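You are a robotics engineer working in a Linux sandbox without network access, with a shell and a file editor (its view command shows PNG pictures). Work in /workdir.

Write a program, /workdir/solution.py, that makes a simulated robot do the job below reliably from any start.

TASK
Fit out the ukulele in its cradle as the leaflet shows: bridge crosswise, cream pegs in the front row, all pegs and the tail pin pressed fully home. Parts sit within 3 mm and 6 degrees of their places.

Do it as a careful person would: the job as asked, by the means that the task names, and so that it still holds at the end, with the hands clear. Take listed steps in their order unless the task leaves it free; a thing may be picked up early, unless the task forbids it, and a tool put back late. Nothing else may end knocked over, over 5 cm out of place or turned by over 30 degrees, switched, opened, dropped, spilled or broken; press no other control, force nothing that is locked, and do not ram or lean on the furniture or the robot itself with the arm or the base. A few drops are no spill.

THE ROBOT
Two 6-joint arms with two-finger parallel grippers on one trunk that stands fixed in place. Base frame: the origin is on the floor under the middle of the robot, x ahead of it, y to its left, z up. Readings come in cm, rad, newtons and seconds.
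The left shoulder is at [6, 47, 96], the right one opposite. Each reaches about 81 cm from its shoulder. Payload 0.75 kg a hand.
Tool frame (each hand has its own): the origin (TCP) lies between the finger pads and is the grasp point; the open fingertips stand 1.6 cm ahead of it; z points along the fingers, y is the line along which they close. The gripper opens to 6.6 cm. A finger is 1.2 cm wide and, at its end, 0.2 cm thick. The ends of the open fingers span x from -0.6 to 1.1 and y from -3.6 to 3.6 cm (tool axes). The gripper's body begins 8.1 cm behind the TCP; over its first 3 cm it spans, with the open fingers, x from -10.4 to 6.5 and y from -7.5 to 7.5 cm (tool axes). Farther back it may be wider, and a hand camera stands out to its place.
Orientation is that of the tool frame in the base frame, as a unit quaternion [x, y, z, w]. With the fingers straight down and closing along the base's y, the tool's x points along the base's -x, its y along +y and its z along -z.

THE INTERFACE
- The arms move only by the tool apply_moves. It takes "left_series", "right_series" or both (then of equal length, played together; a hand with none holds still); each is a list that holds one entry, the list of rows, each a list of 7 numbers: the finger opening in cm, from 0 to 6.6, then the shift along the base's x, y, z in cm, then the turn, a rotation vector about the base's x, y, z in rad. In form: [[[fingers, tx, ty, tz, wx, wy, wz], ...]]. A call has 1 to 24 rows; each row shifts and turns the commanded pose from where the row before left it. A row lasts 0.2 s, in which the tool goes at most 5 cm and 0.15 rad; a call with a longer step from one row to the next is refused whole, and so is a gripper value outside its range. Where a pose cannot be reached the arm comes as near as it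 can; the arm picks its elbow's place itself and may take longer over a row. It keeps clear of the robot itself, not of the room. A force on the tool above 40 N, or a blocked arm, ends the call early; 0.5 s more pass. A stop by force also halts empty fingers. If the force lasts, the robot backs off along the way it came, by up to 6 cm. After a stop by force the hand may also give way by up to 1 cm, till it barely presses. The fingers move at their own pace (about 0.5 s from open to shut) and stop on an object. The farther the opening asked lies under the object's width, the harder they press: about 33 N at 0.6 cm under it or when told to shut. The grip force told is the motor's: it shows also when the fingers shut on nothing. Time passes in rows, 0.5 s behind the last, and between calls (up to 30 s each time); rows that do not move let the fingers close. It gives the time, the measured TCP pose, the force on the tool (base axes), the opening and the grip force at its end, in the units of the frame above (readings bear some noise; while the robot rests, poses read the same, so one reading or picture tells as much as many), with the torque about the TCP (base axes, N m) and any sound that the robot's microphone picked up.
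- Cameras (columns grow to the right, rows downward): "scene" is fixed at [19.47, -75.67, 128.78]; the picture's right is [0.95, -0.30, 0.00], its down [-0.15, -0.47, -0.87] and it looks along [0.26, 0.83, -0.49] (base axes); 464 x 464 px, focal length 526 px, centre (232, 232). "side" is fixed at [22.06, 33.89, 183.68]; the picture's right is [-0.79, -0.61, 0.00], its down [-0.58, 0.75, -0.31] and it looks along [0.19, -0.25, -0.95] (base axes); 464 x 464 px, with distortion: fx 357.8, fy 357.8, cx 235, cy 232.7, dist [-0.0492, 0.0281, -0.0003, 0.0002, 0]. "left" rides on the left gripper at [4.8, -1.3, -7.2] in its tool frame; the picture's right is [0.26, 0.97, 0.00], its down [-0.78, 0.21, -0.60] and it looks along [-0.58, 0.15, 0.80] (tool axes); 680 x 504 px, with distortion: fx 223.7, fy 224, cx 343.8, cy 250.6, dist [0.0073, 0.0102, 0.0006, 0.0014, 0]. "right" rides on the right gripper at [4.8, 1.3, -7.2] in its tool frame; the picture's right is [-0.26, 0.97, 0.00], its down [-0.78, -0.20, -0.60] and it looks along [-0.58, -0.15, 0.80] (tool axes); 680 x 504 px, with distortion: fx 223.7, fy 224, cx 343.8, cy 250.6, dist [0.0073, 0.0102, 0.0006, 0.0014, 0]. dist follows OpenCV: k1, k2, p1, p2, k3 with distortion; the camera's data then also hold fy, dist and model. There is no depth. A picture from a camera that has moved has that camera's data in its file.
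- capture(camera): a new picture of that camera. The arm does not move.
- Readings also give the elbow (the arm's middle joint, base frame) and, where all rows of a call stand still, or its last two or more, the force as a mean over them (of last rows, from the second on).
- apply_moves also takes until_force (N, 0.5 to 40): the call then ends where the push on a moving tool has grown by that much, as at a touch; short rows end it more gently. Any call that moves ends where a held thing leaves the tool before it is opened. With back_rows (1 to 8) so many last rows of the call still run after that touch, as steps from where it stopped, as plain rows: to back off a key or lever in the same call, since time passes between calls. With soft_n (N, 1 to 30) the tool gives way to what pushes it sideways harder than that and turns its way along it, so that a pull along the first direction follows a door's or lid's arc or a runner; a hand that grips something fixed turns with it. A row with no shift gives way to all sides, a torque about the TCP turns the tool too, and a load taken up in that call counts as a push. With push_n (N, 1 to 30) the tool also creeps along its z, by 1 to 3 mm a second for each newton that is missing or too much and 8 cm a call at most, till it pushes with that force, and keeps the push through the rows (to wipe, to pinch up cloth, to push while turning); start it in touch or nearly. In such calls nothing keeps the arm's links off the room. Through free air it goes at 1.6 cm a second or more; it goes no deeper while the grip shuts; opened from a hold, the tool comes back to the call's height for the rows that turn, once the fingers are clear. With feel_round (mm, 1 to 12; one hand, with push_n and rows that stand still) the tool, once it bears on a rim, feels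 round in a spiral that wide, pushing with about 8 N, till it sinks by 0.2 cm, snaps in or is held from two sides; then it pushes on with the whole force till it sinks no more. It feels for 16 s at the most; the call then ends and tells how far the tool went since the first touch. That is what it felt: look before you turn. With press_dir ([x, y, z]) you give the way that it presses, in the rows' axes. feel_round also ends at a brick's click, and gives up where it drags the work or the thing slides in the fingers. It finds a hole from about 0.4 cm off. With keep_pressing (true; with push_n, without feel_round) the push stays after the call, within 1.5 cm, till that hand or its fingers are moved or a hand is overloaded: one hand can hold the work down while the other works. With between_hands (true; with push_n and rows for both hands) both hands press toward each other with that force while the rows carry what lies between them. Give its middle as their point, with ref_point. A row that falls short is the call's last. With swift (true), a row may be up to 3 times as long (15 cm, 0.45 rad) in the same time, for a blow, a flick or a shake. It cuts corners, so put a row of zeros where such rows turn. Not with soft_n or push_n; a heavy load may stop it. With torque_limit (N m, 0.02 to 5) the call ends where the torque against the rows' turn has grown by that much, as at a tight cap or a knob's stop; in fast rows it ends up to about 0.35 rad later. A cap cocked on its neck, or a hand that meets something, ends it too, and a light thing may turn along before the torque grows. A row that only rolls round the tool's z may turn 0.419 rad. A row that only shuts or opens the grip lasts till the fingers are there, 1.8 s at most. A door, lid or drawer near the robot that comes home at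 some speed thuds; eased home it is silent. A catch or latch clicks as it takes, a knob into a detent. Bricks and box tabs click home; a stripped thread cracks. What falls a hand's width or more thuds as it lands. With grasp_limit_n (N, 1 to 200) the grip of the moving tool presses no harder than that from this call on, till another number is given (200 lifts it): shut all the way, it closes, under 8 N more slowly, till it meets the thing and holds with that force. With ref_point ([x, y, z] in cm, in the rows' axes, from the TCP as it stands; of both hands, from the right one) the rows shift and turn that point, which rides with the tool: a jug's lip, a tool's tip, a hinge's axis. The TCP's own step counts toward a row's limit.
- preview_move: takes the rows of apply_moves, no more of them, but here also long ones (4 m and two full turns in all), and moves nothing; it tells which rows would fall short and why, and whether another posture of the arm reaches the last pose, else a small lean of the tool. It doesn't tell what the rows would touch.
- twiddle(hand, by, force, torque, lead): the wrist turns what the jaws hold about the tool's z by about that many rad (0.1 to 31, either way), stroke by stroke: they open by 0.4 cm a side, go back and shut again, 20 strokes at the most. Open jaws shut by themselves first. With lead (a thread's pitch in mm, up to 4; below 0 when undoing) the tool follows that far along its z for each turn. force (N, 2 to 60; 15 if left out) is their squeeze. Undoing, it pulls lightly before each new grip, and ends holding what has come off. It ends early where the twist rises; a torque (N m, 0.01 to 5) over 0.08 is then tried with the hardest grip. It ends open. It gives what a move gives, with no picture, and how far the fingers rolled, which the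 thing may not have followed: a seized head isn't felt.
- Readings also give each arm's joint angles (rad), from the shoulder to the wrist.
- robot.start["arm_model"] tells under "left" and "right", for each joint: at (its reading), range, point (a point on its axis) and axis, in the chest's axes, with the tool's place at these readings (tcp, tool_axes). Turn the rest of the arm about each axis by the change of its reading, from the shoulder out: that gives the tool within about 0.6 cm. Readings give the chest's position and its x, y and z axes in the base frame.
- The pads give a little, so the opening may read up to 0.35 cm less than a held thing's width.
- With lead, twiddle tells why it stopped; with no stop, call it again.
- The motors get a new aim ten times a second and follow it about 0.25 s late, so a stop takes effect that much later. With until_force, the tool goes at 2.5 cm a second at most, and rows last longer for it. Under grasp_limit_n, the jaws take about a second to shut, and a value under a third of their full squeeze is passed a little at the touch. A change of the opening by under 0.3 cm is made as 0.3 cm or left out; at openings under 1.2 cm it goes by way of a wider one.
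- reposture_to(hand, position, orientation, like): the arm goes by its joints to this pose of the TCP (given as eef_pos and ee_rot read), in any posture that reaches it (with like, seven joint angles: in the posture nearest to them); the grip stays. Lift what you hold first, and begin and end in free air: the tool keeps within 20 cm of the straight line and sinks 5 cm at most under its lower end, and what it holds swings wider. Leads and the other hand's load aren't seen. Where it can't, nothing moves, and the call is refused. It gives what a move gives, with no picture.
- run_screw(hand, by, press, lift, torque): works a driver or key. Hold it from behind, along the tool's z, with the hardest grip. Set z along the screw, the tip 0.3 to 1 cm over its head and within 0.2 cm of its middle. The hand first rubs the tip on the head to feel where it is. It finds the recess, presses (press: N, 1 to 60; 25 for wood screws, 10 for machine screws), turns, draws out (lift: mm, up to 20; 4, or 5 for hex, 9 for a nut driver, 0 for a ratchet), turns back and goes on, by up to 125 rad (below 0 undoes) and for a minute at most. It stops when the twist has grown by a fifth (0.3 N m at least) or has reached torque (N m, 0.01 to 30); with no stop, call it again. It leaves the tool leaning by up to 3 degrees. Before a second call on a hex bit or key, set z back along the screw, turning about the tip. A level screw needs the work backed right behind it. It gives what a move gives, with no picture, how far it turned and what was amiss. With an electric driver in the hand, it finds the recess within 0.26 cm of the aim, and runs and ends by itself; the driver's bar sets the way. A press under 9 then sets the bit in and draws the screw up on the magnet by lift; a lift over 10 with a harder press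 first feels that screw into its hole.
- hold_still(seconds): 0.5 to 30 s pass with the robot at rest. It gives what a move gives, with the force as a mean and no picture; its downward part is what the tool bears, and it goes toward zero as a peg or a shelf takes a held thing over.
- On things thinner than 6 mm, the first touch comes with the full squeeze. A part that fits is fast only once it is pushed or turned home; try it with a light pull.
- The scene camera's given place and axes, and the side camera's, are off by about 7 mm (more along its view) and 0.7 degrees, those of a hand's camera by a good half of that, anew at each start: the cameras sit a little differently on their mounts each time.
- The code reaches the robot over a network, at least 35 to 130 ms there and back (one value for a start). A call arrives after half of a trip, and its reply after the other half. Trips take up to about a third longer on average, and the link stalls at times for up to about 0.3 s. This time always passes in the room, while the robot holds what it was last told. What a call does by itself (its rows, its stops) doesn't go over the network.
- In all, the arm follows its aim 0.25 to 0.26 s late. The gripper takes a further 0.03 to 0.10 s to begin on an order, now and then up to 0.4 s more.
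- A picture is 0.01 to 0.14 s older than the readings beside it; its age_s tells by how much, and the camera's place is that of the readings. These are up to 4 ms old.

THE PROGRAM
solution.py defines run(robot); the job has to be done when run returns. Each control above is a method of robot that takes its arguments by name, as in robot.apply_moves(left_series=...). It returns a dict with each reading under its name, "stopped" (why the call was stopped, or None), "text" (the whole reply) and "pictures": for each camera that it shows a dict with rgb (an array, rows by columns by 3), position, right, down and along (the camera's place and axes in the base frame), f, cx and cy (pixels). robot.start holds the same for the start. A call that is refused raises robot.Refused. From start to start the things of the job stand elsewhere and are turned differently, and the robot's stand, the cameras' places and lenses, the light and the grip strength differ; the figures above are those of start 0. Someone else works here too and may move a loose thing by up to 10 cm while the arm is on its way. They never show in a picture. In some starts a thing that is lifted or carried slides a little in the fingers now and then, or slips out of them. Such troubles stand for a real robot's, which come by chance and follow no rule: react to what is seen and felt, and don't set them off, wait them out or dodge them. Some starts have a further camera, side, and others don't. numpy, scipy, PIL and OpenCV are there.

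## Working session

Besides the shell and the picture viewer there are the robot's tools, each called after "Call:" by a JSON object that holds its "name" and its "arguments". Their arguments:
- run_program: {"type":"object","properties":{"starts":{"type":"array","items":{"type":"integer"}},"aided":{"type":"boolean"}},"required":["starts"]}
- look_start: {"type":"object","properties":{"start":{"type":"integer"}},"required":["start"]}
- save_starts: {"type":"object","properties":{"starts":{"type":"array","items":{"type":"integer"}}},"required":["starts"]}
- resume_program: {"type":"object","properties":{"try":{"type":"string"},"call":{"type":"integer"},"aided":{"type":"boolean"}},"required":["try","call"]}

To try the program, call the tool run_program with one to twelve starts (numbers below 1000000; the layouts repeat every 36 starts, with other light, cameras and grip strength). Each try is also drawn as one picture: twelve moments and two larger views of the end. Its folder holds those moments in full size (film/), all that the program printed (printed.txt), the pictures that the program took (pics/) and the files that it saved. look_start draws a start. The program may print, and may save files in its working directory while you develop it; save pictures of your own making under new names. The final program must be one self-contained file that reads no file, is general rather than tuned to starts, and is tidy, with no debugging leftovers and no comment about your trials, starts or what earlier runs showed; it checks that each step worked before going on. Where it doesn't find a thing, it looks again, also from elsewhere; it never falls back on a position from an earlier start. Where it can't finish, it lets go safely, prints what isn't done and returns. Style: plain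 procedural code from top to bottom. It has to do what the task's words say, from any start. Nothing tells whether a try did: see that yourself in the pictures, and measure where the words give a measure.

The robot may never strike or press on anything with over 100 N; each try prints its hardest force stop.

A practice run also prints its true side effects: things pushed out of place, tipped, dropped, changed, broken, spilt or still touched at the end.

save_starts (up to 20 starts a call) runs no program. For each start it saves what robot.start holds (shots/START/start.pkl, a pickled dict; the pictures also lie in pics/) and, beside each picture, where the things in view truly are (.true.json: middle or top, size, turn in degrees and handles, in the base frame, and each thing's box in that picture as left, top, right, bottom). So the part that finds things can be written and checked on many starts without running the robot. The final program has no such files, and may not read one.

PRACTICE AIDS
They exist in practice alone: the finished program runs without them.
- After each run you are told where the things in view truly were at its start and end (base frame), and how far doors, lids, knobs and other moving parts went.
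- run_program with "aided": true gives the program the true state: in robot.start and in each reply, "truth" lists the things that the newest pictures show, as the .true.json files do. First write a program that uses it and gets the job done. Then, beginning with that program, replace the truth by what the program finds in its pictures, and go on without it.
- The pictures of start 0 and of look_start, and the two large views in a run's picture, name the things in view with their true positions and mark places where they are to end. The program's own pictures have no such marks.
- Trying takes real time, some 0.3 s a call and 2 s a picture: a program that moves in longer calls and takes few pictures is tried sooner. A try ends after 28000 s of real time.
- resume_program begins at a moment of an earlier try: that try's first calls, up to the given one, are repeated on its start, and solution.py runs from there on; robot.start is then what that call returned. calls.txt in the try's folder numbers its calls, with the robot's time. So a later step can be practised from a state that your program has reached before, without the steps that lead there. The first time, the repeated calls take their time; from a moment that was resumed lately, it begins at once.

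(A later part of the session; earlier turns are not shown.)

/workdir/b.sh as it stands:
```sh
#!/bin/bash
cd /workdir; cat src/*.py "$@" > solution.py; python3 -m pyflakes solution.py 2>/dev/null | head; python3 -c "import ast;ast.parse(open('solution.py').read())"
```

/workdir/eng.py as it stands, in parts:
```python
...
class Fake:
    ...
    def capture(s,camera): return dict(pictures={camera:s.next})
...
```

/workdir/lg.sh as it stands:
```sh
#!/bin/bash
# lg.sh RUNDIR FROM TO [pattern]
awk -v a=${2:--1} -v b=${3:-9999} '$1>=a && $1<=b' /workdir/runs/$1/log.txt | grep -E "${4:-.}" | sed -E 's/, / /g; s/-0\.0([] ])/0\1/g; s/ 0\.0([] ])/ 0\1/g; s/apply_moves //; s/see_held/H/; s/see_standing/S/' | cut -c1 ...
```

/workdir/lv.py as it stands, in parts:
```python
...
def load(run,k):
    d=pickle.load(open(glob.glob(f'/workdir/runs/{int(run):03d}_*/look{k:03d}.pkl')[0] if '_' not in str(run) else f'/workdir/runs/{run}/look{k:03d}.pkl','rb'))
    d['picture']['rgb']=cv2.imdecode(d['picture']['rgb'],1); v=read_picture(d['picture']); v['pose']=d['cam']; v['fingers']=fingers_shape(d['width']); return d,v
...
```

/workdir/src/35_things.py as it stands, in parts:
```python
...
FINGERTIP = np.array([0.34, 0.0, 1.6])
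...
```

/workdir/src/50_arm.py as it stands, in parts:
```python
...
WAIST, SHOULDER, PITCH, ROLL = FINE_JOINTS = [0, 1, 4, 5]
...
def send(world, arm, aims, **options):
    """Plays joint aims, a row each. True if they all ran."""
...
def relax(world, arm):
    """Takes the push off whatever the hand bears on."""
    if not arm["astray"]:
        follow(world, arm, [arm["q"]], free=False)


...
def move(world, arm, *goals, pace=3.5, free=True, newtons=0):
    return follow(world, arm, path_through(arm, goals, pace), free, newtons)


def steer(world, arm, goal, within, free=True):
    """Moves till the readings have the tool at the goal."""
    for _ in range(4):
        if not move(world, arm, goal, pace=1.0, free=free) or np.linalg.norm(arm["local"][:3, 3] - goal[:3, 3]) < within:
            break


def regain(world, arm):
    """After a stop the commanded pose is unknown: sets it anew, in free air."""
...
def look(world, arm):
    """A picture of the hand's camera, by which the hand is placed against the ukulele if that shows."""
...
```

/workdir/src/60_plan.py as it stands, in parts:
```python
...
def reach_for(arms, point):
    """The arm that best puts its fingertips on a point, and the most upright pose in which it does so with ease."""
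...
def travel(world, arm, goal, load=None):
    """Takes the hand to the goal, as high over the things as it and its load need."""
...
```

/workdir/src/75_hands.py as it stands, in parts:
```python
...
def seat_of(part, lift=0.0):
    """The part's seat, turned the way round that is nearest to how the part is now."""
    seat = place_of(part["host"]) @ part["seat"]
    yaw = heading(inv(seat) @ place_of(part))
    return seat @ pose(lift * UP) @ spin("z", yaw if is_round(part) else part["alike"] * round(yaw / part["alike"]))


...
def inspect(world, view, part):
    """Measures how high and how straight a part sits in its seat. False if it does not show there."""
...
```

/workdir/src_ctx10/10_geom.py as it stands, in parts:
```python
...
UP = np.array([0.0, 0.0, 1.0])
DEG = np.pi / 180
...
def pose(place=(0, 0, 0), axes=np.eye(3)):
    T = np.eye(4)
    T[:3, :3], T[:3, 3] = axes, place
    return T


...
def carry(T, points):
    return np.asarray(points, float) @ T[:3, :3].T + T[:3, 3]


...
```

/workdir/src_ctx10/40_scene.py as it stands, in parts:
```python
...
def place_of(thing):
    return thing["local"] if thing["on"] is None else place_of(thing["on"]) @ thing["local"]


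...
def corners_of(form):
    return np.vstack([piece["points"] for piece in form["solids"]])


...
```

```bash
cd /workdir; cat mkres.py; cat dev/y3.py | head -30; ./lg.sh 031_start153 50 58 | grep -v sink | cut -c1-120; python3 -c "
import json; print(json.load(open('shots/153/pics/000_side.true.json')))" | cut -c1-400
```

```text
"""mkres.py RUN LOOK SCRIPT: builds a solution.py that goes on from that look of a run; SCRIPT defines go(world)"""
from lv import *
import base64, subprocess
run,k,script=sys.argv[1],int(sys.argv[2]),sys.argv[3]
M=pickle.load(open(f'runs/{run}/moves.pkl','rb')); S=pickle.load(open(f'runs/{run}/sends.pkl','rb'))
D=pickle.load(open(f'runs/{run}/look{k:03d}.pkl','rb')); arms={}
for h in ('left','right'):
    m=[m for m in M if m['hand']==h and m['look']<=k][-1]; s=[s for s in S if s[1]==h and s[0]<=k][-1]
    for j in range(k,-1,-1):
        d=pickle.load(open(f'runs/{run}/look{j:03d}.pkl','rb'))
        if d['hand']==h: break
    arms[h]=dict(links=m['links'],lags=m['lags'],q=D['q'] if h==D['hand'] else s[3],aim=s[2],mount=inv(d['after'][h])@d['cam'],told_mount=inv(tool_at(m['links'],d['q']))@camera_pose(d['picture']),width=D['width'] if h==D['hand'] else 6.6)
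blob=base64.b64encode(pickle.dumps(dict(arms=arms,after=D['after'],hand=D['hand']))).decode()
open('/tmp/res.py','w').write('''
import base64
STATE = pickle.loads(base64.b64decode("%s"))
def add_arm(world, hand):
    a = STATE["arms"][hand]
    arm = add_thing(world, hand, **a, lag_cov=(LAG_DOUBT[..., None] / 2) ** 2 * np.eye(2), opening=a["width"], looked_from=a["q"], astray=True, parked=hand != STATE["hand"], force=np.zeros(3), placed=True)
    put(world, arm, STATE["after"][hand], spread(0.1, 0.3))
    return arm
def _run(robot):
    world = set_up(robot); th = world["things"]; A = STATE["after"]; world["begun"] = True
    put(world, th["table"], A["table"], spread([0, 0, 0.03], 0))
    for n, t in th.items():
        if "form" in t and n in A:
            on = th["table"]
            if "host" in t:
                if t["host"]["name"] in A and np.linalg.norm((A[t["host"]["name"]] @ t["seat"] - A[n])[:3, 3]) < 0.8: on = t["host"]; t.update(done=True, hand=th[STATE["hand"]])
                elif "kept" in t and t["kept"][0]["name"] in A and np.linalg.norm((A[t["kept"][0]["name"]] @ t["kept"][1] - A[n])[:3, 3]) < 0.5: on = t["kept"][0]; on["stocked"] = True
            put(world, t, A[n], spread(0.05, 0.3), on)
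    go(world)
def true_of(world, word):
    return [(t["centre"], t.get("tilt"), t.get("turn")) for t in world["robot"].last.get("truth") or [] if word in t["name"]]
''' % blob)
subprocess.run(['./b.sh','dev/hooks.py','/tmp/res.py',script]); print('resume at call',D['call']+1)

def tr(world, part):
    r = world["robot"].capture(camera="right"); P = place_of(part)[:3, 3]
    t = min((t for t in r["truth"] if "peg" in t["name"]), key=lambda t: np.linalg.norm(np.array(t["centre"][:2]) - P[:2]))
    u = [t for t in r["truth"] if "ukul" in t["name"]]
    return t["centre"], t["tilt"], t["foot_top_z"], (u[0]["centre"], u[0]["tilt"]) if u else None
def go(world):
    th = world["things"]; part = th["cream peg 1"]; arm = th["right"]; regain(world, arm)
    inspect(world, look(world, arm), part); print("before", tr(world, part))
    top = corners_of(part["form"])[:, 2].max() * UP
    arm, tool = reach_for(world["arms"], carry(place_of(part), top)); axes = tool[:3, :3]
    tip = axes @ (FINGERTIP - [np.clip(8 * axes[2, 0], -0.45, 0.45), 0, 0]); arm["opening"] = 0
    travel(world, arm, pose(carry(place_of(part), top) + 2 * UP - tip, axes)); look(world, arm)
    steer(world, arm, pose(carry(place_of(part), top) + 0.5 * UP - tip, axes), 0.12); look(world, arm)
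    o = outward(arm, place_of(part)); B = np.array([o, np.cross(UP, o), UP])
    def rep(tag):
        r = world["robot"].last; F = np.array(r["right_contact_force"])
        print(tag, (B @ (carry(arm["local"], FINGERTIP) - carry(place_of(part), top))).round(2), (B @ F).round(0), r.get("heard"), bool(r["stopped"]), tr(world, part))
        return "snap" in world["heard"] or r["stopped"]
    move(world, arm, pose(carry(seat_of(part, 0.2), top) - tip, axes), pace=0.3, free=False, newtons=20); rep("20N")
    base = arm["aim"].copy(); E = np.eye(6) * DEG; print((arm["aim"] - arm["q"]) / DEG)
    for w in (-0.5, -1, -1.5, -2, -2.5, -3, -3.5, -4):
        send(world, arm, [base + w * E[PITCH]] * 3)
        if rep("pitch %.1f" % w): return
50 S True [33.86 -4.08 73.89] uku 0.66/107 tai 0.71/79 tai 0.71/79
51 H -8.89 -27.96 h -1.11 -1.11 r +0.2 +0.3 0 F [-3 4 -8] w 1.62 [0.71 -0.01 3.62] uku 0.71/122 tai 0.74/72 tai 0.73/70
51 pick tail pin True left cost 0.01 w 1.8 tilt 9.89 False
52 H -0.61 +0.09 h +5.42 +5.44 r -0.6 +0.9 +0.0 F [-23 15 -2] w 1.62 [0.71 -0.01 3.61] uku 0.92/652 tai 0.62/61 tai 0.66
53 H +0.09 +0.08 h +1.89 +1.89 r 0 -0.3 0 F [0 0 5] w 1.62 [0.71 -0.02 3.61] uku 0.92/482 tai 0.65/65 tai 0.65/63
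54 H +0.16 +0.05 h +0.60 +0.60 r -0.1 +0.2 +0.0 F [-21 13 2] w 1.62 [0.71 -0.02 3.61] uku 0.88/342 tai 0.72/74 tai 0.77/
54 line_up 2 +0.16 +0.05 h +0.60 +0.60 r -0.1 +0.2 +0.0
55 H -0.05 +0.02 h -0.73 -0.72 r +0.2 +0.8 0 F [-19 14 2] w 1.62 [0.7 -0.03 3.61] uku 0.89/257 tai 0.69/66 tai 0.68/67
56 H +0.04 +0.00 h -1.34 -1.33 r 0 -0.4 0 F [-14 8 -2] w 1.62 [0.68 -0.03 3.6] uku 0.91/251 tai 0.58/59 tai 0.69/70
56 call 237 {'heard': 'snap'}
56 push_in 7 -0.18 -0.06 h -1.48 -1.47 r -0.3 +0.8 +0.0
56 enter ----- tail pin True 16
57 inspect tail pin True proud 0.06 -0.01 +0.00 h -1.30 -1.29 r +0.3 -0.8 0 uku 0.93/560 tai 0.74/78 tai 0.75/80
57 fit_part ===== tail pin True 68 calls; now 242 t 433.9 cpu 66.38 wall 525.59
58 S True [32.42 -20.6 73.98] uku 0.34/57 med 0.87/134 med 0.87/134
{'time_s': 0.0, 'things': [{'name': 'round soundboard', 'centre': [54.6, 35.7, 74.9], 'size': [10.0, 10.0, 1.8], 'yaw': 128.0, 'tilt': 0, 'foot_top_z': [74.0, 75.8], 'box': [326, 369, 367, 412]}, {'name': 'cream bone saddle', 'centre': [39.0, 28.5, 75.4], 'size': [0.4, 4.4, 1.9], 'yaw': -90.0, 'tilt': 0, 'foot_top_z': [74.5, 76.4], 'box': [349, 313, 360, 329]}, {'name': 'black string nut', 'centre
```

```bash
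cd /workdir; ./lg.sh 031_start109 63 75 | grep -v sink | cut -c1-120; cat > dev/y4.py <<'E'

def tr(world):
    r = world["robot"].capture(camera="side")
    return [(t["name"][-6:], t["centre"]) for t in r["truth"] if "nut" in t["name"] or "pin" in t["name"]]
def go(world):
    th = world["things"]; part = th["tail pin"]; arm = th["left"]; regain(world, arm)
    inspect(world, look(world, arm), part); print("before", tr(world))
    top = corners_of(part["form"])[:, 2].max() * UP
    arm, tool = reach_for(world["arms"], carry(place_of(part), top)); axes = tool[:3, :3]
    tip = axes @ (FINGERTIP - [np.clip(8 * axes[2, 0], -0.45, 0.45), 0, 0]); arm["opening"] = 0
    travel(world, arm, pose(carry(place_of(part), top) + 2 * UP - tip, axes)); look(world, arm)
    steer(world, arm, pose(carry(place_of(part), top) + 0.5 * UP - tip, axes), 0.12); look(world, arm)
    for n in (7, 11, 14, 17, 19, 22):
        move(world, arm, pose(carry(seat_of(part, 0.2), top) - tip, axes), pace=0.3, free=False, newtons=n)
        print(n, world["robot"].last.get("heard"), tr(world)); base = arm["aim"].copy()
        for d in (-1.2, 1.0):
            end = base + d * DEG * np.eye(6)[PITCH]; send(world, arm, [*np.linspace(arm["aim"], end, 9)[1:], end]); print("  rock", d, world["robot"].last.get("heard"), tr(world))
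        relax(world, arm); print("  relaxed", tr(world))
E
python3 mkres.py 031_start109 66 dev/y4.py
```

```text
63 H +0.03 +0.03 h -0.62 -0.61 r +0.5 +0.8 0 F [-1 0 4] w 1.63 [1.02 0.07 3.7] uku 0.90/646 tai 0.83/69
64 H -0.06 +0.03 h -1.24 -1.23 r +0.1 +0.4 0 F [-3 2 -3] w 1.62 [1.01 0.07 3.7] uku 0.85/592 tai 0.71/61 tai 0.71/61
65 H -0.12 +0.04 h -1.24 -1.24 r +0.3 +0.3 0 F [3 0 -1] w 1.62 [1.0 0.07 3.7] uku 0.88/597 tai 0.65/57 tai 0.73/65
65 push_in 8 -0.12 +0.04 h -1.24 -1.24 r +0.3 +0.3 -0.0
65 enter ----- tail pin True 19
66 inspect tail pin True proud 0.11 -0.00 -0.00 h -1.25 -1.24 r -0.1 -0.5 +0.0 uku 0.96/650 tai 0.75/70 tai 0.77/72
68 press 19
69 inspect tail pin True proud 0.15 +0.00 -0.00 h -1.20 -1.20 r +0.0 -0.3 +0.0 uku 0.90/696 tai 0.72/65 tai 0.68/61
71 press 22
72 inspect tail pin True proud 0.14 -0.00 -0.00 h -1.21 -1.21 r -0.2 -0.4 +0.0 uku 0.89/636 tai 0.76/64 tai 0.74/62
74 call 356 {'heard': 'snap'}
74 press 25
75 inspect tail pin True proud 0.09 -0.01 -0.00 h -1.27 -1.26 r +0.2 -0.9 +0.0 uku 0.91/697 tai 0.77/66 tai 0.76/66
75 fit_part ===== tail pin True 116 calls; now 360 t 595.8 cpu 86.9 wall 731.18
resume at call 318
```

Call:
{"name": "resume_program", "arguments": {"try": "031_start109", "call": 318, "aided": true}}

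```text
start 109: the program ran to its end; ended at 582 s after 55 calls; force stops 0; side effects: none; picture: runs/032_start109/film.png
truly, at the start (base frame, cm): round soundboard middle [65.4, 49.2, 74.9], turned 21.0 degrees; cream bone saddle middle [44.0, 43.5, 75.4], turned -90.0 degrees; black string nut middle [38.1, 28.9, 74.9], turned -16.0 degrees; dark fretboard middle [44.1, 11.1, 75.1], turned -86.0 degrees; shell medallion middle [54.6, 41.8, 74.7], turned 31.0 degrees; shell medallion middle [48.1, 48.1, 74.7], turned -58.0 degrees; cream tuning peg middle [42.0, -15.5, 76.3], turned -90.0 degrees; cream tuning peg middle [42.0, -20.5, 76.3], turned -90.0 degrees; cream tuning peg middle [42.0, -25.5, 76.3], turned -90.0 degrees; cream tuning peg middle [42.0, -30.5, 76.3], turned -90.0 degrees; black tuning peg middle [47.5, -15.5, 76.3], turned -90.0 degrees; black tuning peg middle [47.5, -20.5, 76.3], turned -90.0 degrees; black tuning peg middle [47.5, -25.5, 76.3], turned -90.0 degrees; black tuning peg middle [47.5, -30.5, 76.3], turned -90.0 degrees; brass tail pin middle [44.8, -35.5, 76.0], turned -90.0 degrees; ukulele body middle [61.0, 4.3, 76.9], turned -90.0 degrees
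truly, at the end (base frame, cm): round soundboard middle [61.0, 22.5, 78.1], turned -87.0 degrees; cream bone saddle middle [61.0, 22.5, 79.2], turned -87.0 degrees; black string nut middle [61.0, -9.3, 78.1], turned -90.0 degrees; dark fretboard middle [61.0, 1.4, 78.2], turned -90.0 degrees; shell medallion middle [54.6, 41.8, 74.7], turned 31.0 degrees; shell medallion middle [48.1, 48.1, 74.7], turned -58.0 degrees; cream tuning peg middle [42.0, -15.5, 76.3], turned -90.0 degrees; cream tuning peg middle [42.0, -20.5, 76.3], turned -90.0 degrees; cream tuning peg middle [42.0, -25.5, 76.3], turned -90.0 degrees; cream tuning peg middle [42.0, -30.5, 76.3], turned -90.0 degrees; black tuning peg middle [47.5, -15.5, 76.3], turned -90.0 degrees; black tuning peg middle [47.5, -20.5, 76.3], turned -90.0 degrees; black tuning peg middle [47.5, -25.5, 76.3], turned -90.0 degrees; black tuning peg middle [47.5, -30.5, 76.3], turned -90.0 degrees; brass tail pin middle [60.9, 30.8, 78.1], turned 50.0 degrees; ukulele body middle [61.0, 4.3, 76.9], turned -90.0 degrees
before [('ng nut', [61.1, -9.3, 78.1]), ('il pin', [60.7, 30.8, 78.1])]
7 None [('ng nut', [61.1, -9.3, 78.1]), ('il pin', [60.8, 30.8, 78.1])]
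  rock -1.2 None [('ng nut', [61.1, -9.3, 78.1]), ('il pin', [60.8, 30.8, 78.1])]
  rock 1.0 None [('ng nut', [61.1, -9.3, 78.1]), ('il pin', [60.7, 30.8, 78.1])]
  relaxed [('ng nut', [61.1, -9.3, 78.1]), ('il pin', [60.8, 30.8, 78.1])]
11 None [('ng nut', [61.1, -9.3, 78.1]), ('il pin', [60.8, 30.8, 78.1])]
  rock -1.2 None [('ng nut', [61.1, -9.3, 78.1]), ('il pin', [60.8, 30.8, 78.1])]
  rock 1.0 None [('ng nut', [61.1, -9.3, 78.1]), ('il pin', [60.7, 30.9, 78.2])]
  relaxed [('ng nut', [61.1, -9.3, 78.1]), ('il pin', [60.8, 30.8, 78.1])]
14 None [('ng nut', [61.1, -9.3, 78.1]), ('il pin', [60.8, 30.8, 78.1])]
  rock -1.2 None [('ng nut', [61.0, -9.3, 78.1]), ('il pin', [60.9, 30.8, 78.1])]
  rock 1.0 None [('ng nut', [61.0, -9.3, 78.1]), ('il pin', [60.8, 30.8, 78.1])]
  relaxed [('ng nut', [61.0, -9.3, 78.1]), ('il pin', [60.8, 30.8, 78.1])]
17 None [('ng nut', [61.0, -9.3, 78.1]), ('il pin', [60.9, 30.8, 78.1])]
  rock -1.2 None [('ng nut', [61.0, -9.3, 78.1]), ('il pin', [60.9, 30.8, 78.1])]
  rock 1.0 None [('ng nut', [61.0, -9.3, 78.1]), ('il pin', [60.8, 30.9, 78.1])]
  relaxed [('ng nut', [61.0, -9.3, 78.1]), ('il pin', [60.9, 30.8, 78.1])]
19 None [('ng nut', [61.0, -9.3, 78.1]), ('il pin', [60.9, 30.8, 78.1])]
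  rock -1.2 None [('ng nut', [61.0, -9.3, 78.1]), ('il pin', [60.9, 30.8, 78.1])]
  rock 1.0 None [('ng nut', [61.0, -9.3, 78.1]), ('il pin', [60.9, 30.9, 78.1])]
  relaxed [('ng nut', [61.0, -9.3, 78.1]), ('il pin', [60.9, 30.8, 78.1])]
22 None [('ng nut', [61.0, -9.3, 78.1]), ('il pin', [60.9, 30.8, 78.1])]
  rock -1.2 None [('ng nut', [61.0, -9.3, 78.1]), ('il pin', [61.0, 30.8, 78.1])]
  rock 1.0 None [('ng nut', [61.0, -9.3, 78.1]), ('il pin', [60.9, 30.8, 78.1])]
  relaxed [('ng nut', [61.0, -9.3, 78.1]), ('il pin', [60.9, 30.8, 78.1])]
3 looks 55 calls 582 s; wall 568
```

```bash
cd /workdir && cat b.sh && wc -l src/* && cat src/75_hands*
```

```text
#!/bin/bash
cd /workdir; cat src/*.py "$@" > solution.py; python3 -m pyflakes solution.py 2>/dev/null | head; python3 -c "import ast;ast.parse(open('solution.py').read())"
    6 src/00_head.py
   74 src/10_geom.py
   57 src/15_kinematics.py
   66 src/20_shapes.py
  272 src/30_vision.py
  132 src/35_things.py
  261 src/40_scene.py
  194 src/50_arm.py
  152 src/60_plan.py
   98 src/70_survey.py
  373 src/75_hands.py
   82 src/80_job.py
 1767 total
# ---------------------------------------------------------------- taking and letting go


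def apart(A, B):
    twist = twist_to(A, B)
    return np.array([np.linalg.norm(twist[:3]), np.linalg.norm(twist[3:]) / DEG])


def slackness(part, shift, degrees):
    """The covariance of a held part that may have slid or turned so much between the fingertips."""
    tool = part["on"]["local"]
    cov = spread([shift, min(shift / 4, 0.03), shift], [min(degrees / 3, 2.5), degrees, min(degrees / 2, 4)], tool[:3, :3])
    return lever(cov, place_of(part)[:3, 3] - carry(tool, FINGERTIP))


def held(part):
    return "hand" in part and part["on"] is part["hand"] and part["hand"]["width"] > 0.5 * part["pinched"]


def see_held(world, part):
    """A look at a held part and at what lies under it. False if the part is no longer in the hand."""
    if not held(part):
        return False
    view = look(world, part["hand"])
    if part["host"] is not world["things"]["ukulele"]:
        locate(world, view, part["host"])
    loosen(world, part, slackness(part, 0.015, 0.4))
    any(locate(world, view, part, 0.45, slackness(part, *slack)) for slack in ((0.3, 8), (0.7, 20)))
    return True


def see_standing(world, arm, part):
    """A look at a part that stands free or in its holder."""
    view, holder = look(world, arm), part["on"]
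    part["last"] = place_of(part)[:3, 3]
    if not holder.get("stocked"):
        return review(world, view, part)
    shown = sum(locate(world, view, thing) for thing in world["things"].values() if holder is thing or holder is thing["on"])
    if shown and not (in_plain_view(world, view, part) and sighting(world, view, part)["share"] < 0.2):
        return True
    unstock(world, holder)
    return False


def pick(world, part, plan):
    """Takes the part with the planned grip. False if it is not where the plan has it, or is not in the hand afterwards."""
    arm, planned = plan["arm"], place_of(part)
    grip = inv(planned) @ plan["start"] @ plan["grip"]
    call_up(world, arm)
    arm["opening"] = min(plan["width"] + 2 * FINGER_ROOM + 0.2, WIDE_OPEN)
    seen = False
    for height in (5, 1.8):
        travel(world, arm, shifted(place_of(part) @ grip, height * UP))
        seen |= see_standing(world, arm, part)
        if not known(part) or np.any(apart(planned, place_of(part)) > [2, 12]):
            return False
    if not seen:
        part.update(on=None, local=None)
        return False
    steer(world, arm, place_of(part) @ grip, 0.18)
    fingers_to(world, arm, 0)
    holder = part["on"]
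    part.update(hand=arm, pinched=plan["width"], origins=[dict(pose=place_of(part), drawback=0)] * (holder is world["things"]["table"]))
    off = (inv(arm["local"]) @ place_of(part) @ grip)[:3, 3] * [1, 0, 1]
    put(world, part, arm["local"] @ pose(off) @ inv(grip), np.zeros((6, 6)), arm)
    loosen(world, part, slackness(part, 0.1, 2))
    move(world, arm, shifted(arm["local"], 3 * UP), pace=1.0, free=False)
    if not held(part) and holder.get("stocked"):
        unstock(world, holder)
    return see_held(world, part)


def let_go(world, part, support):
    """Opens the fingers as wide as there is room for, and lifts the hand off the part."""
    arm, heights = part["hand"], widened(height_map(world, part), 0.2)
    relax(world, arm)
    openings = np.minimum(part["pinched"] + np.array([2.5, 1.6, 1.1, 0.7]), WIDE_OPEN)
    roomy = [w for w in openings if headroom(heights, arm["local"][None], *gripper_points(w))[0] > 0]
    put(world, part, place_of(part), spread(0.15, 3), support)
    fingers_to(world, arm, (roomy or openings[-1:])[0])
    move(world, arm, shifted(arm["local"], 3.5 * UP), pace=1.0, free=False)


# ---------------------------------------------------------------- setting a part into its seat


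def seat_of(part, lift=0.0):
    """The part's seat, turned the way round that is nearest to how the part is now."""
    seat = place_of(part["host"]) @ part["seat"]
    yaw = heading(inv(seat) @ place_of(part))
    return seat @ pose(lift * UP) @ spin("z", yaw if is_round(part) else part["alike"] * round(yaw / part["alike"]))


def over_rim(part):
    """How high the points of the part's foot are over the rim of its seat."""
    return carry(inv(seat_of(part, part["depth"])) @ place_of(part), part["foot"])[:, 2]


def off_seat(part):
    """How far the part's foot is aside of its seat."""
    return np.linalg.norm((carry(inv(seat_of(part)) @ place_of(part), part["foot"]) - part["foot"])[:, :2], axis=1).max()


def proud(part):
    return over_rim(part).max() + part["depth"]


def lead_of(part):
    """From where the part is to land to the middle of its seat."""
    seat = seat_of(part)
    return seat[:3, :3] @ (far_side(part["hand"], part, seat) * [*part["lead"], 0])


def caught(part):
    """Whether the whole foot is under the rim. One that shows below the bottom, or short of the middle, is that much higher."""
    heights, short = over_rim(part), (seat_of(part) - place_of(part))[:3, 3] @ unit(lead_of(part))
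    return heights.max() + max(-part["depth"] - heights.min(), 0) + max(short, 0) / 2 < -part["entry"] and off_seat(part) < 0.24 + part["entry"]


def joint_rates(part):
    """How a held part shifts, and turns about the vertical, with each joint."""
    arm = part["hand"]
    points, axes = skeleton(arm["links"], arm["q"])[1:]
    return np.c_[np.cross(axes, place_of(part)[:3, 3] - misreading(arm)[:3] - points), axes[:, 2]].T


def sink(world, part, by, shift=np.zeros(3), yaw=0.0):
    """Lowers a held part by the shoulder alone, while waist and wrist make up the rest of a shift and a turn.
    The elbow, which sticks, is left alone. Tells how far the part came down."""
    arm, before, rates = part["hand"], place_of(part)[2, 3], joint_rates(part)
    aim = arm["aim"].copy()
    aim[FINE_JOINTS] += np.linalg.solve(rates[:, FINE_JOINTS], [*shift, yaw])
    lag = lag_terms(arm, arm["q"], np.ones(6))[SHOULDER] @ arm["lags"][SHOULDER]
    aim[SHOULDER] = arm["q"][SHOULDER] + lag - by / rates[2, SHOULDER]
    send(world, arm, [(arm["aim"] + aim) / 2, aim])
    return before - place_of(part)[2, 3]


def bottom_out(world, part, most):
    """Lowers a held part till it bears on something, or by that much."""
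    push, end = 0.25, place_of(part)[2, 3] - most
    while push < 0.6 and place_of(part)[2, 3] > end and not part["hand"]["astray"]:
        push += 0.15 * (sink(world, part, push) < 0.06)


def line_up(world, part, cant, aside):
    """Brings the held part just over the near side of its seat, far side dipped. Gives the pose in which it is to land."""
    arm = part["hand"]
    for attempt in range(6):
        seat = seat_of(part, part["depth"])
        landing = shifted(canted(arm, part, seat, cant, part["foot"]), aside - lead_of(part))
        hover = shifted(landing, 0.7 * UP + 0.2 * outward(arm, seat))
        miss = twist_to(place_of(part), hover)
        if attempt and np.linalg.norm(miss[:2]) < 0.35 and abs(miss[2]) < 0.35 and np.linalg.norm(miss[3:]) < 1.5 * DEG:
            break
        if over_rim(part).min() < 0.2:
            move(world, arm, shifted(arm["local"], (0.8 - over_rim(part).min()) * UP), pace=0.4, free=False)
        regain(world, arm)
        steer(world, arm, hover @ inv(part["local"]), 0.2)
        if not see_held(world, part):
            break
    return landing


def feel_in(world, part, landing):
    """Steers the held part down on the landing. From there it slides across the seat till it drops in or gets nowhere."""
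    arm, push, stalls, lead = part["hand"], 0.2, 0, lead_of(part)
    for _ in range(30):
        heights = over_rim(part)
        if arm["astray"] or heights.max() < -part["entry"] - 0.18 or stalls > 4 + np.linalg.norm(lead) / 0.06:
            break
        miss = twist_to(place_of(part), shifted(landing, 2 * lead * (stalls > 0)))
        rates = joint_rates(part)[:3, SHOULDER]
        shift = (0.7 * (miss[:3] - min(miss[2], 0) * rates / rates[2])).clip(-0.08, 0.08) * [1, 1, 0]
        came = sink(world, part, max(push, heights.min() / 2), shift, 0 if is_round(part) or stalls else 0.6 * miss[5])
        if came > 0.05:
            push = 0.2
        elif over_rim(part).min() < -0.04 or push > 0.6:
            push, stalls = push + np.clip(part["bearing"] - push, -0.15, 0.15), stalls + 1
        else:
            push += 0.15


def bear_down(world, arm, goal, newtons, rocks=()):
    """Pushes straight down toward the goal, and eases off. A cocked peg jams, so till something snaps the wrist rocks to and fro by those degrees."""
    pushing, aim = move(world, arm, goal, pace=0.3, free=False, newtons=newtons), arm["aim"]
    for degrees in rocks:
        if pushing and "snap" not in world["heard"]:
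            end = aim + degrees * DEG * np.eye(6)[PITCH]
            pushing = send(world, arm, [*np.linspace(arm["aim"], end, 4 + int(4 * abs(degrees)))[1:], end])
    relax(world, arm)


def push_in(world, part):
    """Takes a part that has entered its seat as far down as the grip will. False if it has come out again."""
    if not part["pushes"]:
        bottom_out(world, part, over_rim(part).min() + part["depth"] + 0.05)
    for newtons, rocks in part["pushes"]:
        bear_down(world, part["hand"], seat_of(part, 0.2) @ inv(part["local"]), newtons, rocks)
        if "snap" in world["heard"]:
            break
        if see_held(world, part) and over_rim(part).min() > -0.15:
            return False
    return True


def enter(world, part, cant):
    """Offers the held part to its seat, a little farther off the middle each time, till its whole foot is in."""
    for attempt in range(10):
        aside = 0.05 * np.sqrt(attempt) * np.array([np.cos(2.4 * attempt), np.sin(2.4 * attempt), 0])
        landing = line_up(world, part, cant, aside)
        if held(part):
            feel_in(world, part, landing)
        if not see_held(world, part):
            return False
        if caught(part) and push_in(world, part):
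            return True
        if strain(part["hand"], landing @ inv(part["local"])) > HOPELESS:
            break
    return False


def inspect(world, view, part):
    """Measures how high and how straight a part sits in its seat. False if it does not show there."""
    if part["host"] is not world["things"]["ukulele"]:
        locate(world, view, part["host"])
    T = seat_of(part, 0.2) if known(part) else place_of(part["host"]) @ part["seat"]
    if part["slotted"]:
        cov, slack = spread([0.15, 0.03, 0.2], [2, 6, 0.5]), spread([0.2, 0.05, 0.4], [3, 8, 0.5])
    else:
        cov, slack = spread([0.03, 0.03, 0.2], [2, 2, 30 if is_round(part) else 2]), spread([0.1, 0.1, 0.4], 6)
    put(world, part, T, cov, part["host"])
    return locate(world, view, part, 0.55, slack) and proud(part) > -0.2


def in_seat(part):
    return over_rim(part).min() < -0.15 and off_seat(part) < 0.3


def overlook(world, part, roll):
    """A slanting look at a part's seat, with the hand rolled by that many degrees."""
    top = carry(place_of(part["host"]) @ part["seat"], corners_of(part["form"])[:, 2].max() * UP)
    arm, tool = reach_for(world["arms"], top + 4 * UP)
    tool = tool @ spin("z", roll)
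    call_up(world, arm)
    arm["opening"] = WIDE_OPEN
    travel(world, arm, shifted(tool, 3.5 * tool[:3, 0] * [1, 1, 0]))
    return look(world, arm)


def press(world, part, newtons):
    """Presses on top of a part with the shut fingers."""
    top = corners_of(part["form"])[:, 2].max() * UP
    arm, tool = reach_for(world["arms"], carry(place_of(part), top))
    axes = tool[:3, :3]
    tip = axes @ (FINGERTIP - [np.clip(8 * axes[2, 0], -0.45, 0.45), 0, 0])
    call_up(world, arm)
    arm["opening"] = 0
    travel(world, arm, pose(carry(place_of(part), top) + 2 * UP - tip, axes))
    look(world, arm)
    steer(world, arm, pose(carry(place_of(part), top) + 0.5 * UP - tip, axes), 0.12)
    look(world, arm)
    bear_down(world, arm, pose(carry(seat_of(part, 0.2), top) - tip, axes), newtons, (-1.5, 1.2, -3, 2.4) if part["pushes"] else ())
    move(world, arm, shifted(arm["local"], 2.5 * UP), pace=1.0, free=False)
    fingers_to(world, arm, 4)
    return arm


def make_sure(world, part):
    """Checks that a part is home, and presses it while it is in its seat but not home. A push fit is home once it has snapped."""
    arm = part["hand"]
    for newtons in (*part["presses"], None):
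        snapped = bool(part["pushes"]) and "snap" in world["heard"]
        seen = inspect(world, look(world, arm), part)
        if part["slotted"] or not (seen or snapped):
            seen = any(inspect(world, overlook(world, part, roll), part) for roll in (80, -80, 40, -40, 0))
        if snapped or seen and proud(part) < part["home"] and apart(seat_of(part), place_of(part))[1] < 4.5:
            return True
        if not seen:
            part.update(last=place_of(part)[:3, 3], local=None)
        if not seen or not in_seat(part) or newtons is None:
            return False
        arm = press(world, part, newtons)


def approach(world, part, goal):
    """Brings the held part over the goal, by way of a place from which the hand is placed against the ukulele."""
    arm, over = part["hand"], shifted(goal, (part["depth"] + 1.4) * UP)
    for offset in (part.get("lookout", (0, 0, 4)), (-4.5, 0, 4), (-7, 0, 9)):
        travel(world, arm, shifted(over, offset) @ inv(part["local"]), part)
        if not see_held(world, part):
            return False
        if arm["placed"]:
            break
    travel(world, arm, over @ inv(part["local"]), part)
    return see_held(world, part)


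def install(world, part):
    """Carries the held part to its seat, sets it in and lets go. False if it did not get in."""
    goal = best_goal(world, part, seatings(part["hand"], part))
    if not (approach(world, part, goal["pose"]) and enter(world, part, goal["cant"])):
        return False
    let_go(world, part, part["host"])
    return True


# ---------------------------------------------------------------- setting a part down on the table


def bare_spots(world, arm, part):
    """Places in the middle of the table with room for the part, by a fresh picture. Those near the table's edge come last."""
    call_up(world, arm)
    travel(world, arm, pointing(arm, *STATIONS[arm["name"]][1]), part if part["on"] is arm else None)
    view, level = look(world, arm), place_of(world["things"]["table"])[2, 3]
    spots = np.array([(x, y, level) for x in range(30, 56, 2) for y in range(-24, 25, 2)])
    room = np.linalg.norm(part["foot"], axis=1).max() + 2.2
    rings = np.vstack([at_height(circle(radius, n=16), 0) for radius in np.arange(0.3, room + 0.5, 0.5)])
    ahead = np.array([(x, y, 0) for x in (-6, -8, -10) for y in range(-8, 9, 2)])
    bare, margin = (lookup(paint_map(view, PAINT["table"]), project(view, spots[:, None] + probes), cv2.BORDER_CONSTANT).mean(1) for probes in (rings, ahead))
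    order, chosen = np.argsort(np.linalg.norm(spots[:, :2] - [42, 0], axis=1) + 25 * np.maximum(0.75 - margin, 0)), []
    for spot in spots[order[bare[order] > bare.max() - 0.03]]:
        chosen += [spot] * all(np.linalg.norm(spot - other) > 5 for other in chosen)
    return chosen


def resting(part, spot, tip, yaws):
    return [dict(pose=pose(spot) @ spin("z", yaw) @ lying(part, tip), drawback=AWKWARD / 2 * bool(tip)) for yaw in yaws]


def plan_relay(world, part):
    """The best plan to stand the part on the table where a hand takes it well to its seat, or else to lay it where it can be stood up."""
    spots, best = bare_spots(world, reach_for(world["arms"], place_of(part)[:3, 3])[0], part), dict(cost=np.inf)
    for tip, period in part["lies"][:1 + (lean(place_of(part)) > 45)]:
        for spot in spots[:4 if tip else None] if best["cost"] > 1.5 * AWKWARD else ():
            for yaw in range(0, period if tip else part["alike"], 45):
                goals = resting(part, spot, tip, range(yaw, 360, period if tip else part["alike"]))
                plan = dict(plan_transfer(world, part, goals), relay=goals)
                if plan["cost"] < best["cost"]:
                    stood = resting(part, spot, 0, range(0, 360, 15)) if tip else None
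                    plan["cost"] += plan_transfer(world, part, stood, goals[0]["pose"])["cost"]
                    best = min(best, plan, key=lambda plan: plan["cost"])
    return best


def set_down(world, part, goals):
    """Stands the held part on the table, in the one of the poses that suits the grip. Keeps hold of it if the hand can't get there."""
    arm, table = part["hand"], world["things"]["table"]
    goal = best_goal(world, part, goals)["pose"]
    travel(world, arm, shifted(goal, 2.5 * UP) @ inv(part["local"]), part)
    for gap in (1.0, 0.7):
        if not see_held(world, part):
            return False
        regain(world, arm)
        steer(world, arm, shifted(goal, gap * UP) @ inv(part["local"]), 0.25)
    bottom_out(world, part, place_of(part)[2, 3] - goal[2, 3] + 1.8)
    if place_of(part)[2, 3] > goal[2, 3] + 2:
        return False
    let_go(world, part, table)
    loosen(world, part, spread([0.2, 0.2, 0.1], 3))
    return review(world, look(world, arm), part)


def put_aside(world, part):
    """Frees the hand of a part that did not get to its place: puts it back where it stood, or else wherever there is room."""
    move(world, part["hand"], shifted(part["hand"]["local"], 3 * UP), pace=1.0, free=False)
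    if part["origins"]:
        set_down(world, part, part["origins"])
    if held(part):
        spots = bare_spots(world, part["hand"], part)
        set_down(world, part, [goal for spot in spots for tip, _ in part["lies"][:2] for goal in resting(part, spot, tip, range(0, 360, 45))])
```

```bash
cd /workdir && cat src/80_job* src/70_survey*
```

```text
# ---------------------------------------------------------------- the job


def missing(world):
    return [thing for thing in world["things"].values() if not known(thing)]


def find(world, part):
    """Looks for a part round where it last was, then over the whole table."""
    for dx, dy, height in ((0, 0, 9), (-4, 7, 12), (-4, -7, 12), (-9, 0, 16), (6, 0, 12)) if "last" in part else ():
        arm, tool = reach_for(world["arms"], np.r_[part["last"][:2] + [dx, dy], TABLE_HEIGHT + 3 + height])
        call_up(world, arm)
        arm["opening"] = WIDE_OPEN
        travel(world, arm, tool)
        take_stock(world, look(world, arm))
        if known(part):
            return True
    for jitter in (0, 3, -3):
        survey(world, lambda arm, k: known(part), jitter)
    return known(part)


def choose_plan(world, part):
    """Straight to the seat, or by way of the table if no one grip will do."""
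    plan = plan_transfer(world, part)
    if plan["cost"] > AWKWARD:
        relay = plan_relay(world, part)
        if relay["cost"] + AWKWARD / 2 < plan["cost"]:
            return relay
    return plan


def carry_out(world, part, plan):
    """One go at a plan, which ends with the hand empty. True if the part was let go in its seat."""
    arm, world["heard"] = plan["arm"], ""
    part["tried"].append(plan["start"] @ plan["grip"])
    picked = pick(world, part, plan)
    if picked and "relay" in plan:
        set_down(world, part, plan["relay"])
    elif picked and install(world, part):
        return True
    if held(part):
        put_aside(world, part)
    if part["on"] is arm:
        if not held(part):
            move(world, arm, shifted(arm["local"], 3 * UP), pace=1.0, free=False)
        part.update(last=place_of(part)[:3, 3], local=None, on=None)
        fingers_to(world, arm, WIDE_OPEN)
    return False


def fit_part(world, part):
    """Takes a part to its seat, and starts anew when it goes astray. A push fit that is in its hole is never drawn out again."""
    for _ in range(12):
        lost = not known(part)
        if lost and not find(world, part):
            return False
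        if not (lost and "hand" in part and in_seat(part)):
            plan = choose_plan(world, part)
            if plan["cost"] > HOPELESS:
                return False
            if not carry_out(world, part, plan):
                continue
        if make_sure(world, part):
            return True
        if part["pushes"] and known(part) and in_seat(part):
            return False
    return False


def run(robot):
    world = set_up(robot)
    for arm in world["arms"]:
        regain(world, arm)
    survey(world, lambda arm, k: k >= 3 and (arm["name"] == "left" or not missing(world)))
    world["begun"] = True
    for part in world["parts"]:
        part["done"] = part["host"].get("done", True) and fit_part(world, part)
    for arm in world["arms"]:
        park(world, arm)
    undone = [part["name"] for part in world["parts"] if not part["done"]]
    print("Not done: " + ", ".join(undone) if undone else "The ukulele is fitted out.")
# ---------------------------------------------------------------- finding the things

# Places (x, y, z, tilt) from which a hand's camera takes in the table.
STATIONS = {"left": [(48, 10, 98, 15), (42, 5, 96, 0), (44, 36, 98, 0), (52, 36, 98, 25), (34, 28, 96, 0)],
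            "right": [(48, -10, 98, 15), (42, -5, 96, 0), (44, -36, 98, 0), (52, -30, 98, 20), (34, -24, 96, 0)]}
PARKED = {"left": (36, 46, 102, 0), "right": (36, -46, 102, 0)}


def park(world, arm):
    if not arm.get("parked"):
        travel(world, arm, pointing(arm, *PARKED[arm["name"]]))
        arm["parked"] = True


def call_up(world, arm):
    """Gives an arm the table to itself."""
    for other in world["arms"]:
        if other is not arm:
            park(world, other)
    if arm.get("parked"):
        arm.update(parked=False, astray=True)


def stock(world, view, holder):
    """Enters what stands in a holder, which is turned whichever way round the picture bears out. A part that was taken out may lie elsewhere."""
    parts = [part for part in world["parts"] if part.get("kept", [None])[0] is holder and not known(part)]
    fingers = [(view["fingers"], place_of(view["arm"]))]
    ways = [holder["local"] @ spin("z", degrees) for degrees in (0, 180)]
    shares = np.array([[fit(view, part["form"], place_of(holder["on"]) @ way @ part["kept"][1], spread(0.2, 1), fingers, tries=1)["share"]
                        for part in parts] for way in ways])
    best = shares.sum(1).argmax()
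    if shares[best].sum() > 0.3 * len(parts) + 0.15:
        holder.update(local=ways[best], stocked=True)
        for part, share in zip(parts, shares[best]):
            if share > 0.6 or "hand" not in part:
                put(world, part, place_of(holder) @ part["kept"][1], lever(spread([0.04, 0.04, 0.02], [1.5, 1.5, 5]), -1.3 * UP), holder)
        for part, share in zip(parts, shares[best]):
            if "hand" in part:
                search(world, view, part, max(0.65, share + 0.1))


def unstock(world, holder):
    holder.update(stocked=False, local=None)
    for part in world["parts"]:
        if part["on"] is holder:
            part.update(on=None, local=None)


def take_stock(world, view):
    """Checks or finds all that stands free on the table."""
    for thing in world["things"].values():
        if "form" not in thing or "done" in thing or thing.get("stocked") or thing["name"] == "ukulele" and view["arm"]["placed"]:
            continue
        if thing["name"] in ("rack", "block"):
            if search(world, view, thing):
                stock(world, view, thing)
        elif "kept" not in thing or "hand" in thing and thing["on"] is not thing["kept"][0]:
            review(world, view, thing)


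def survey(world, enough, jitter=0.0):
    """Looks over the table from one station after another till there is enough."""
    for arm in world["arms"]:
        for k, (x, y, z, tilt) in enumerate(STATIONS[arm["name"]]):
            if enough(arm, k):
                break
            call_up(world, arm)
            travel(world, arm, pointing(arm, x + jitter, y + 2 * jitter, z - abs(jitter), tilt))
            take_stock(world, look(world, arm))


def set_up(robot):
    """The world before anything is seen: the table, the hands, and the parts with their seats, in the leaflet's order."""
    world = dict(robot=robot, things={}, cov=np.zeros((0, 0)), parts=[], heard="", begun=False)
    put(world, add_thing(world, "table"), pose([50, 0, TABLE_HEIGHT]), spread([0, 0, 0.5], 0))
    world["arms"] = [add_arm(world, hand) for hand in ("left", "right")]
    ukulele, rack, block = (add_thing(world, name, **KINDS[name]) for name in ("ukulele", "rack", "block"))

    def add_part(name, kind, host, place, kept=None):
        part = add_thing(world, name, kind=kind, host=host, seat=pose(place), tried=[], **KINDS[kind])
        if kept:
            part["kept"] = kept[0], pose(kept[1])
        world["parts"].append(part)
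        return part

    soundboard = add_part("soundboard", "soundboard", ukulele, (0, 0, -0.6))
    add_part("fretboard", "fretboard", ukulele, (0, -21.15, 0))
    add_part("nut", "nut", ukulele, (0, NUT_SLOT, -0.6))
    add_part("saddle", "saddle", soundboard, (0, 0, 1.2), (block, (0, 3, 0.5)))
    add_part("tail pin", "tail pin", ukulele, (0, TAIL_HOLE, -1.35), (rack, (0, -10, 0.4)))
    for k, (x, y) in enumerate(MEDALLION_PITS):
        add_part(f"medallion {k + 1}", "medallion", ukulele, (x, y, -0.6))
    for colour, x in PEG_ROWS.items():
        for k, y in enumerate(PEG_COLUMNS):
            add_part(f"{colour} peg {k + 1}", f"{colour} peg", ukulele, (x, y, -1.35), (rack, (2.75 * np.sign(x), 10 - 5 * k, 0.4)))
    return world
```

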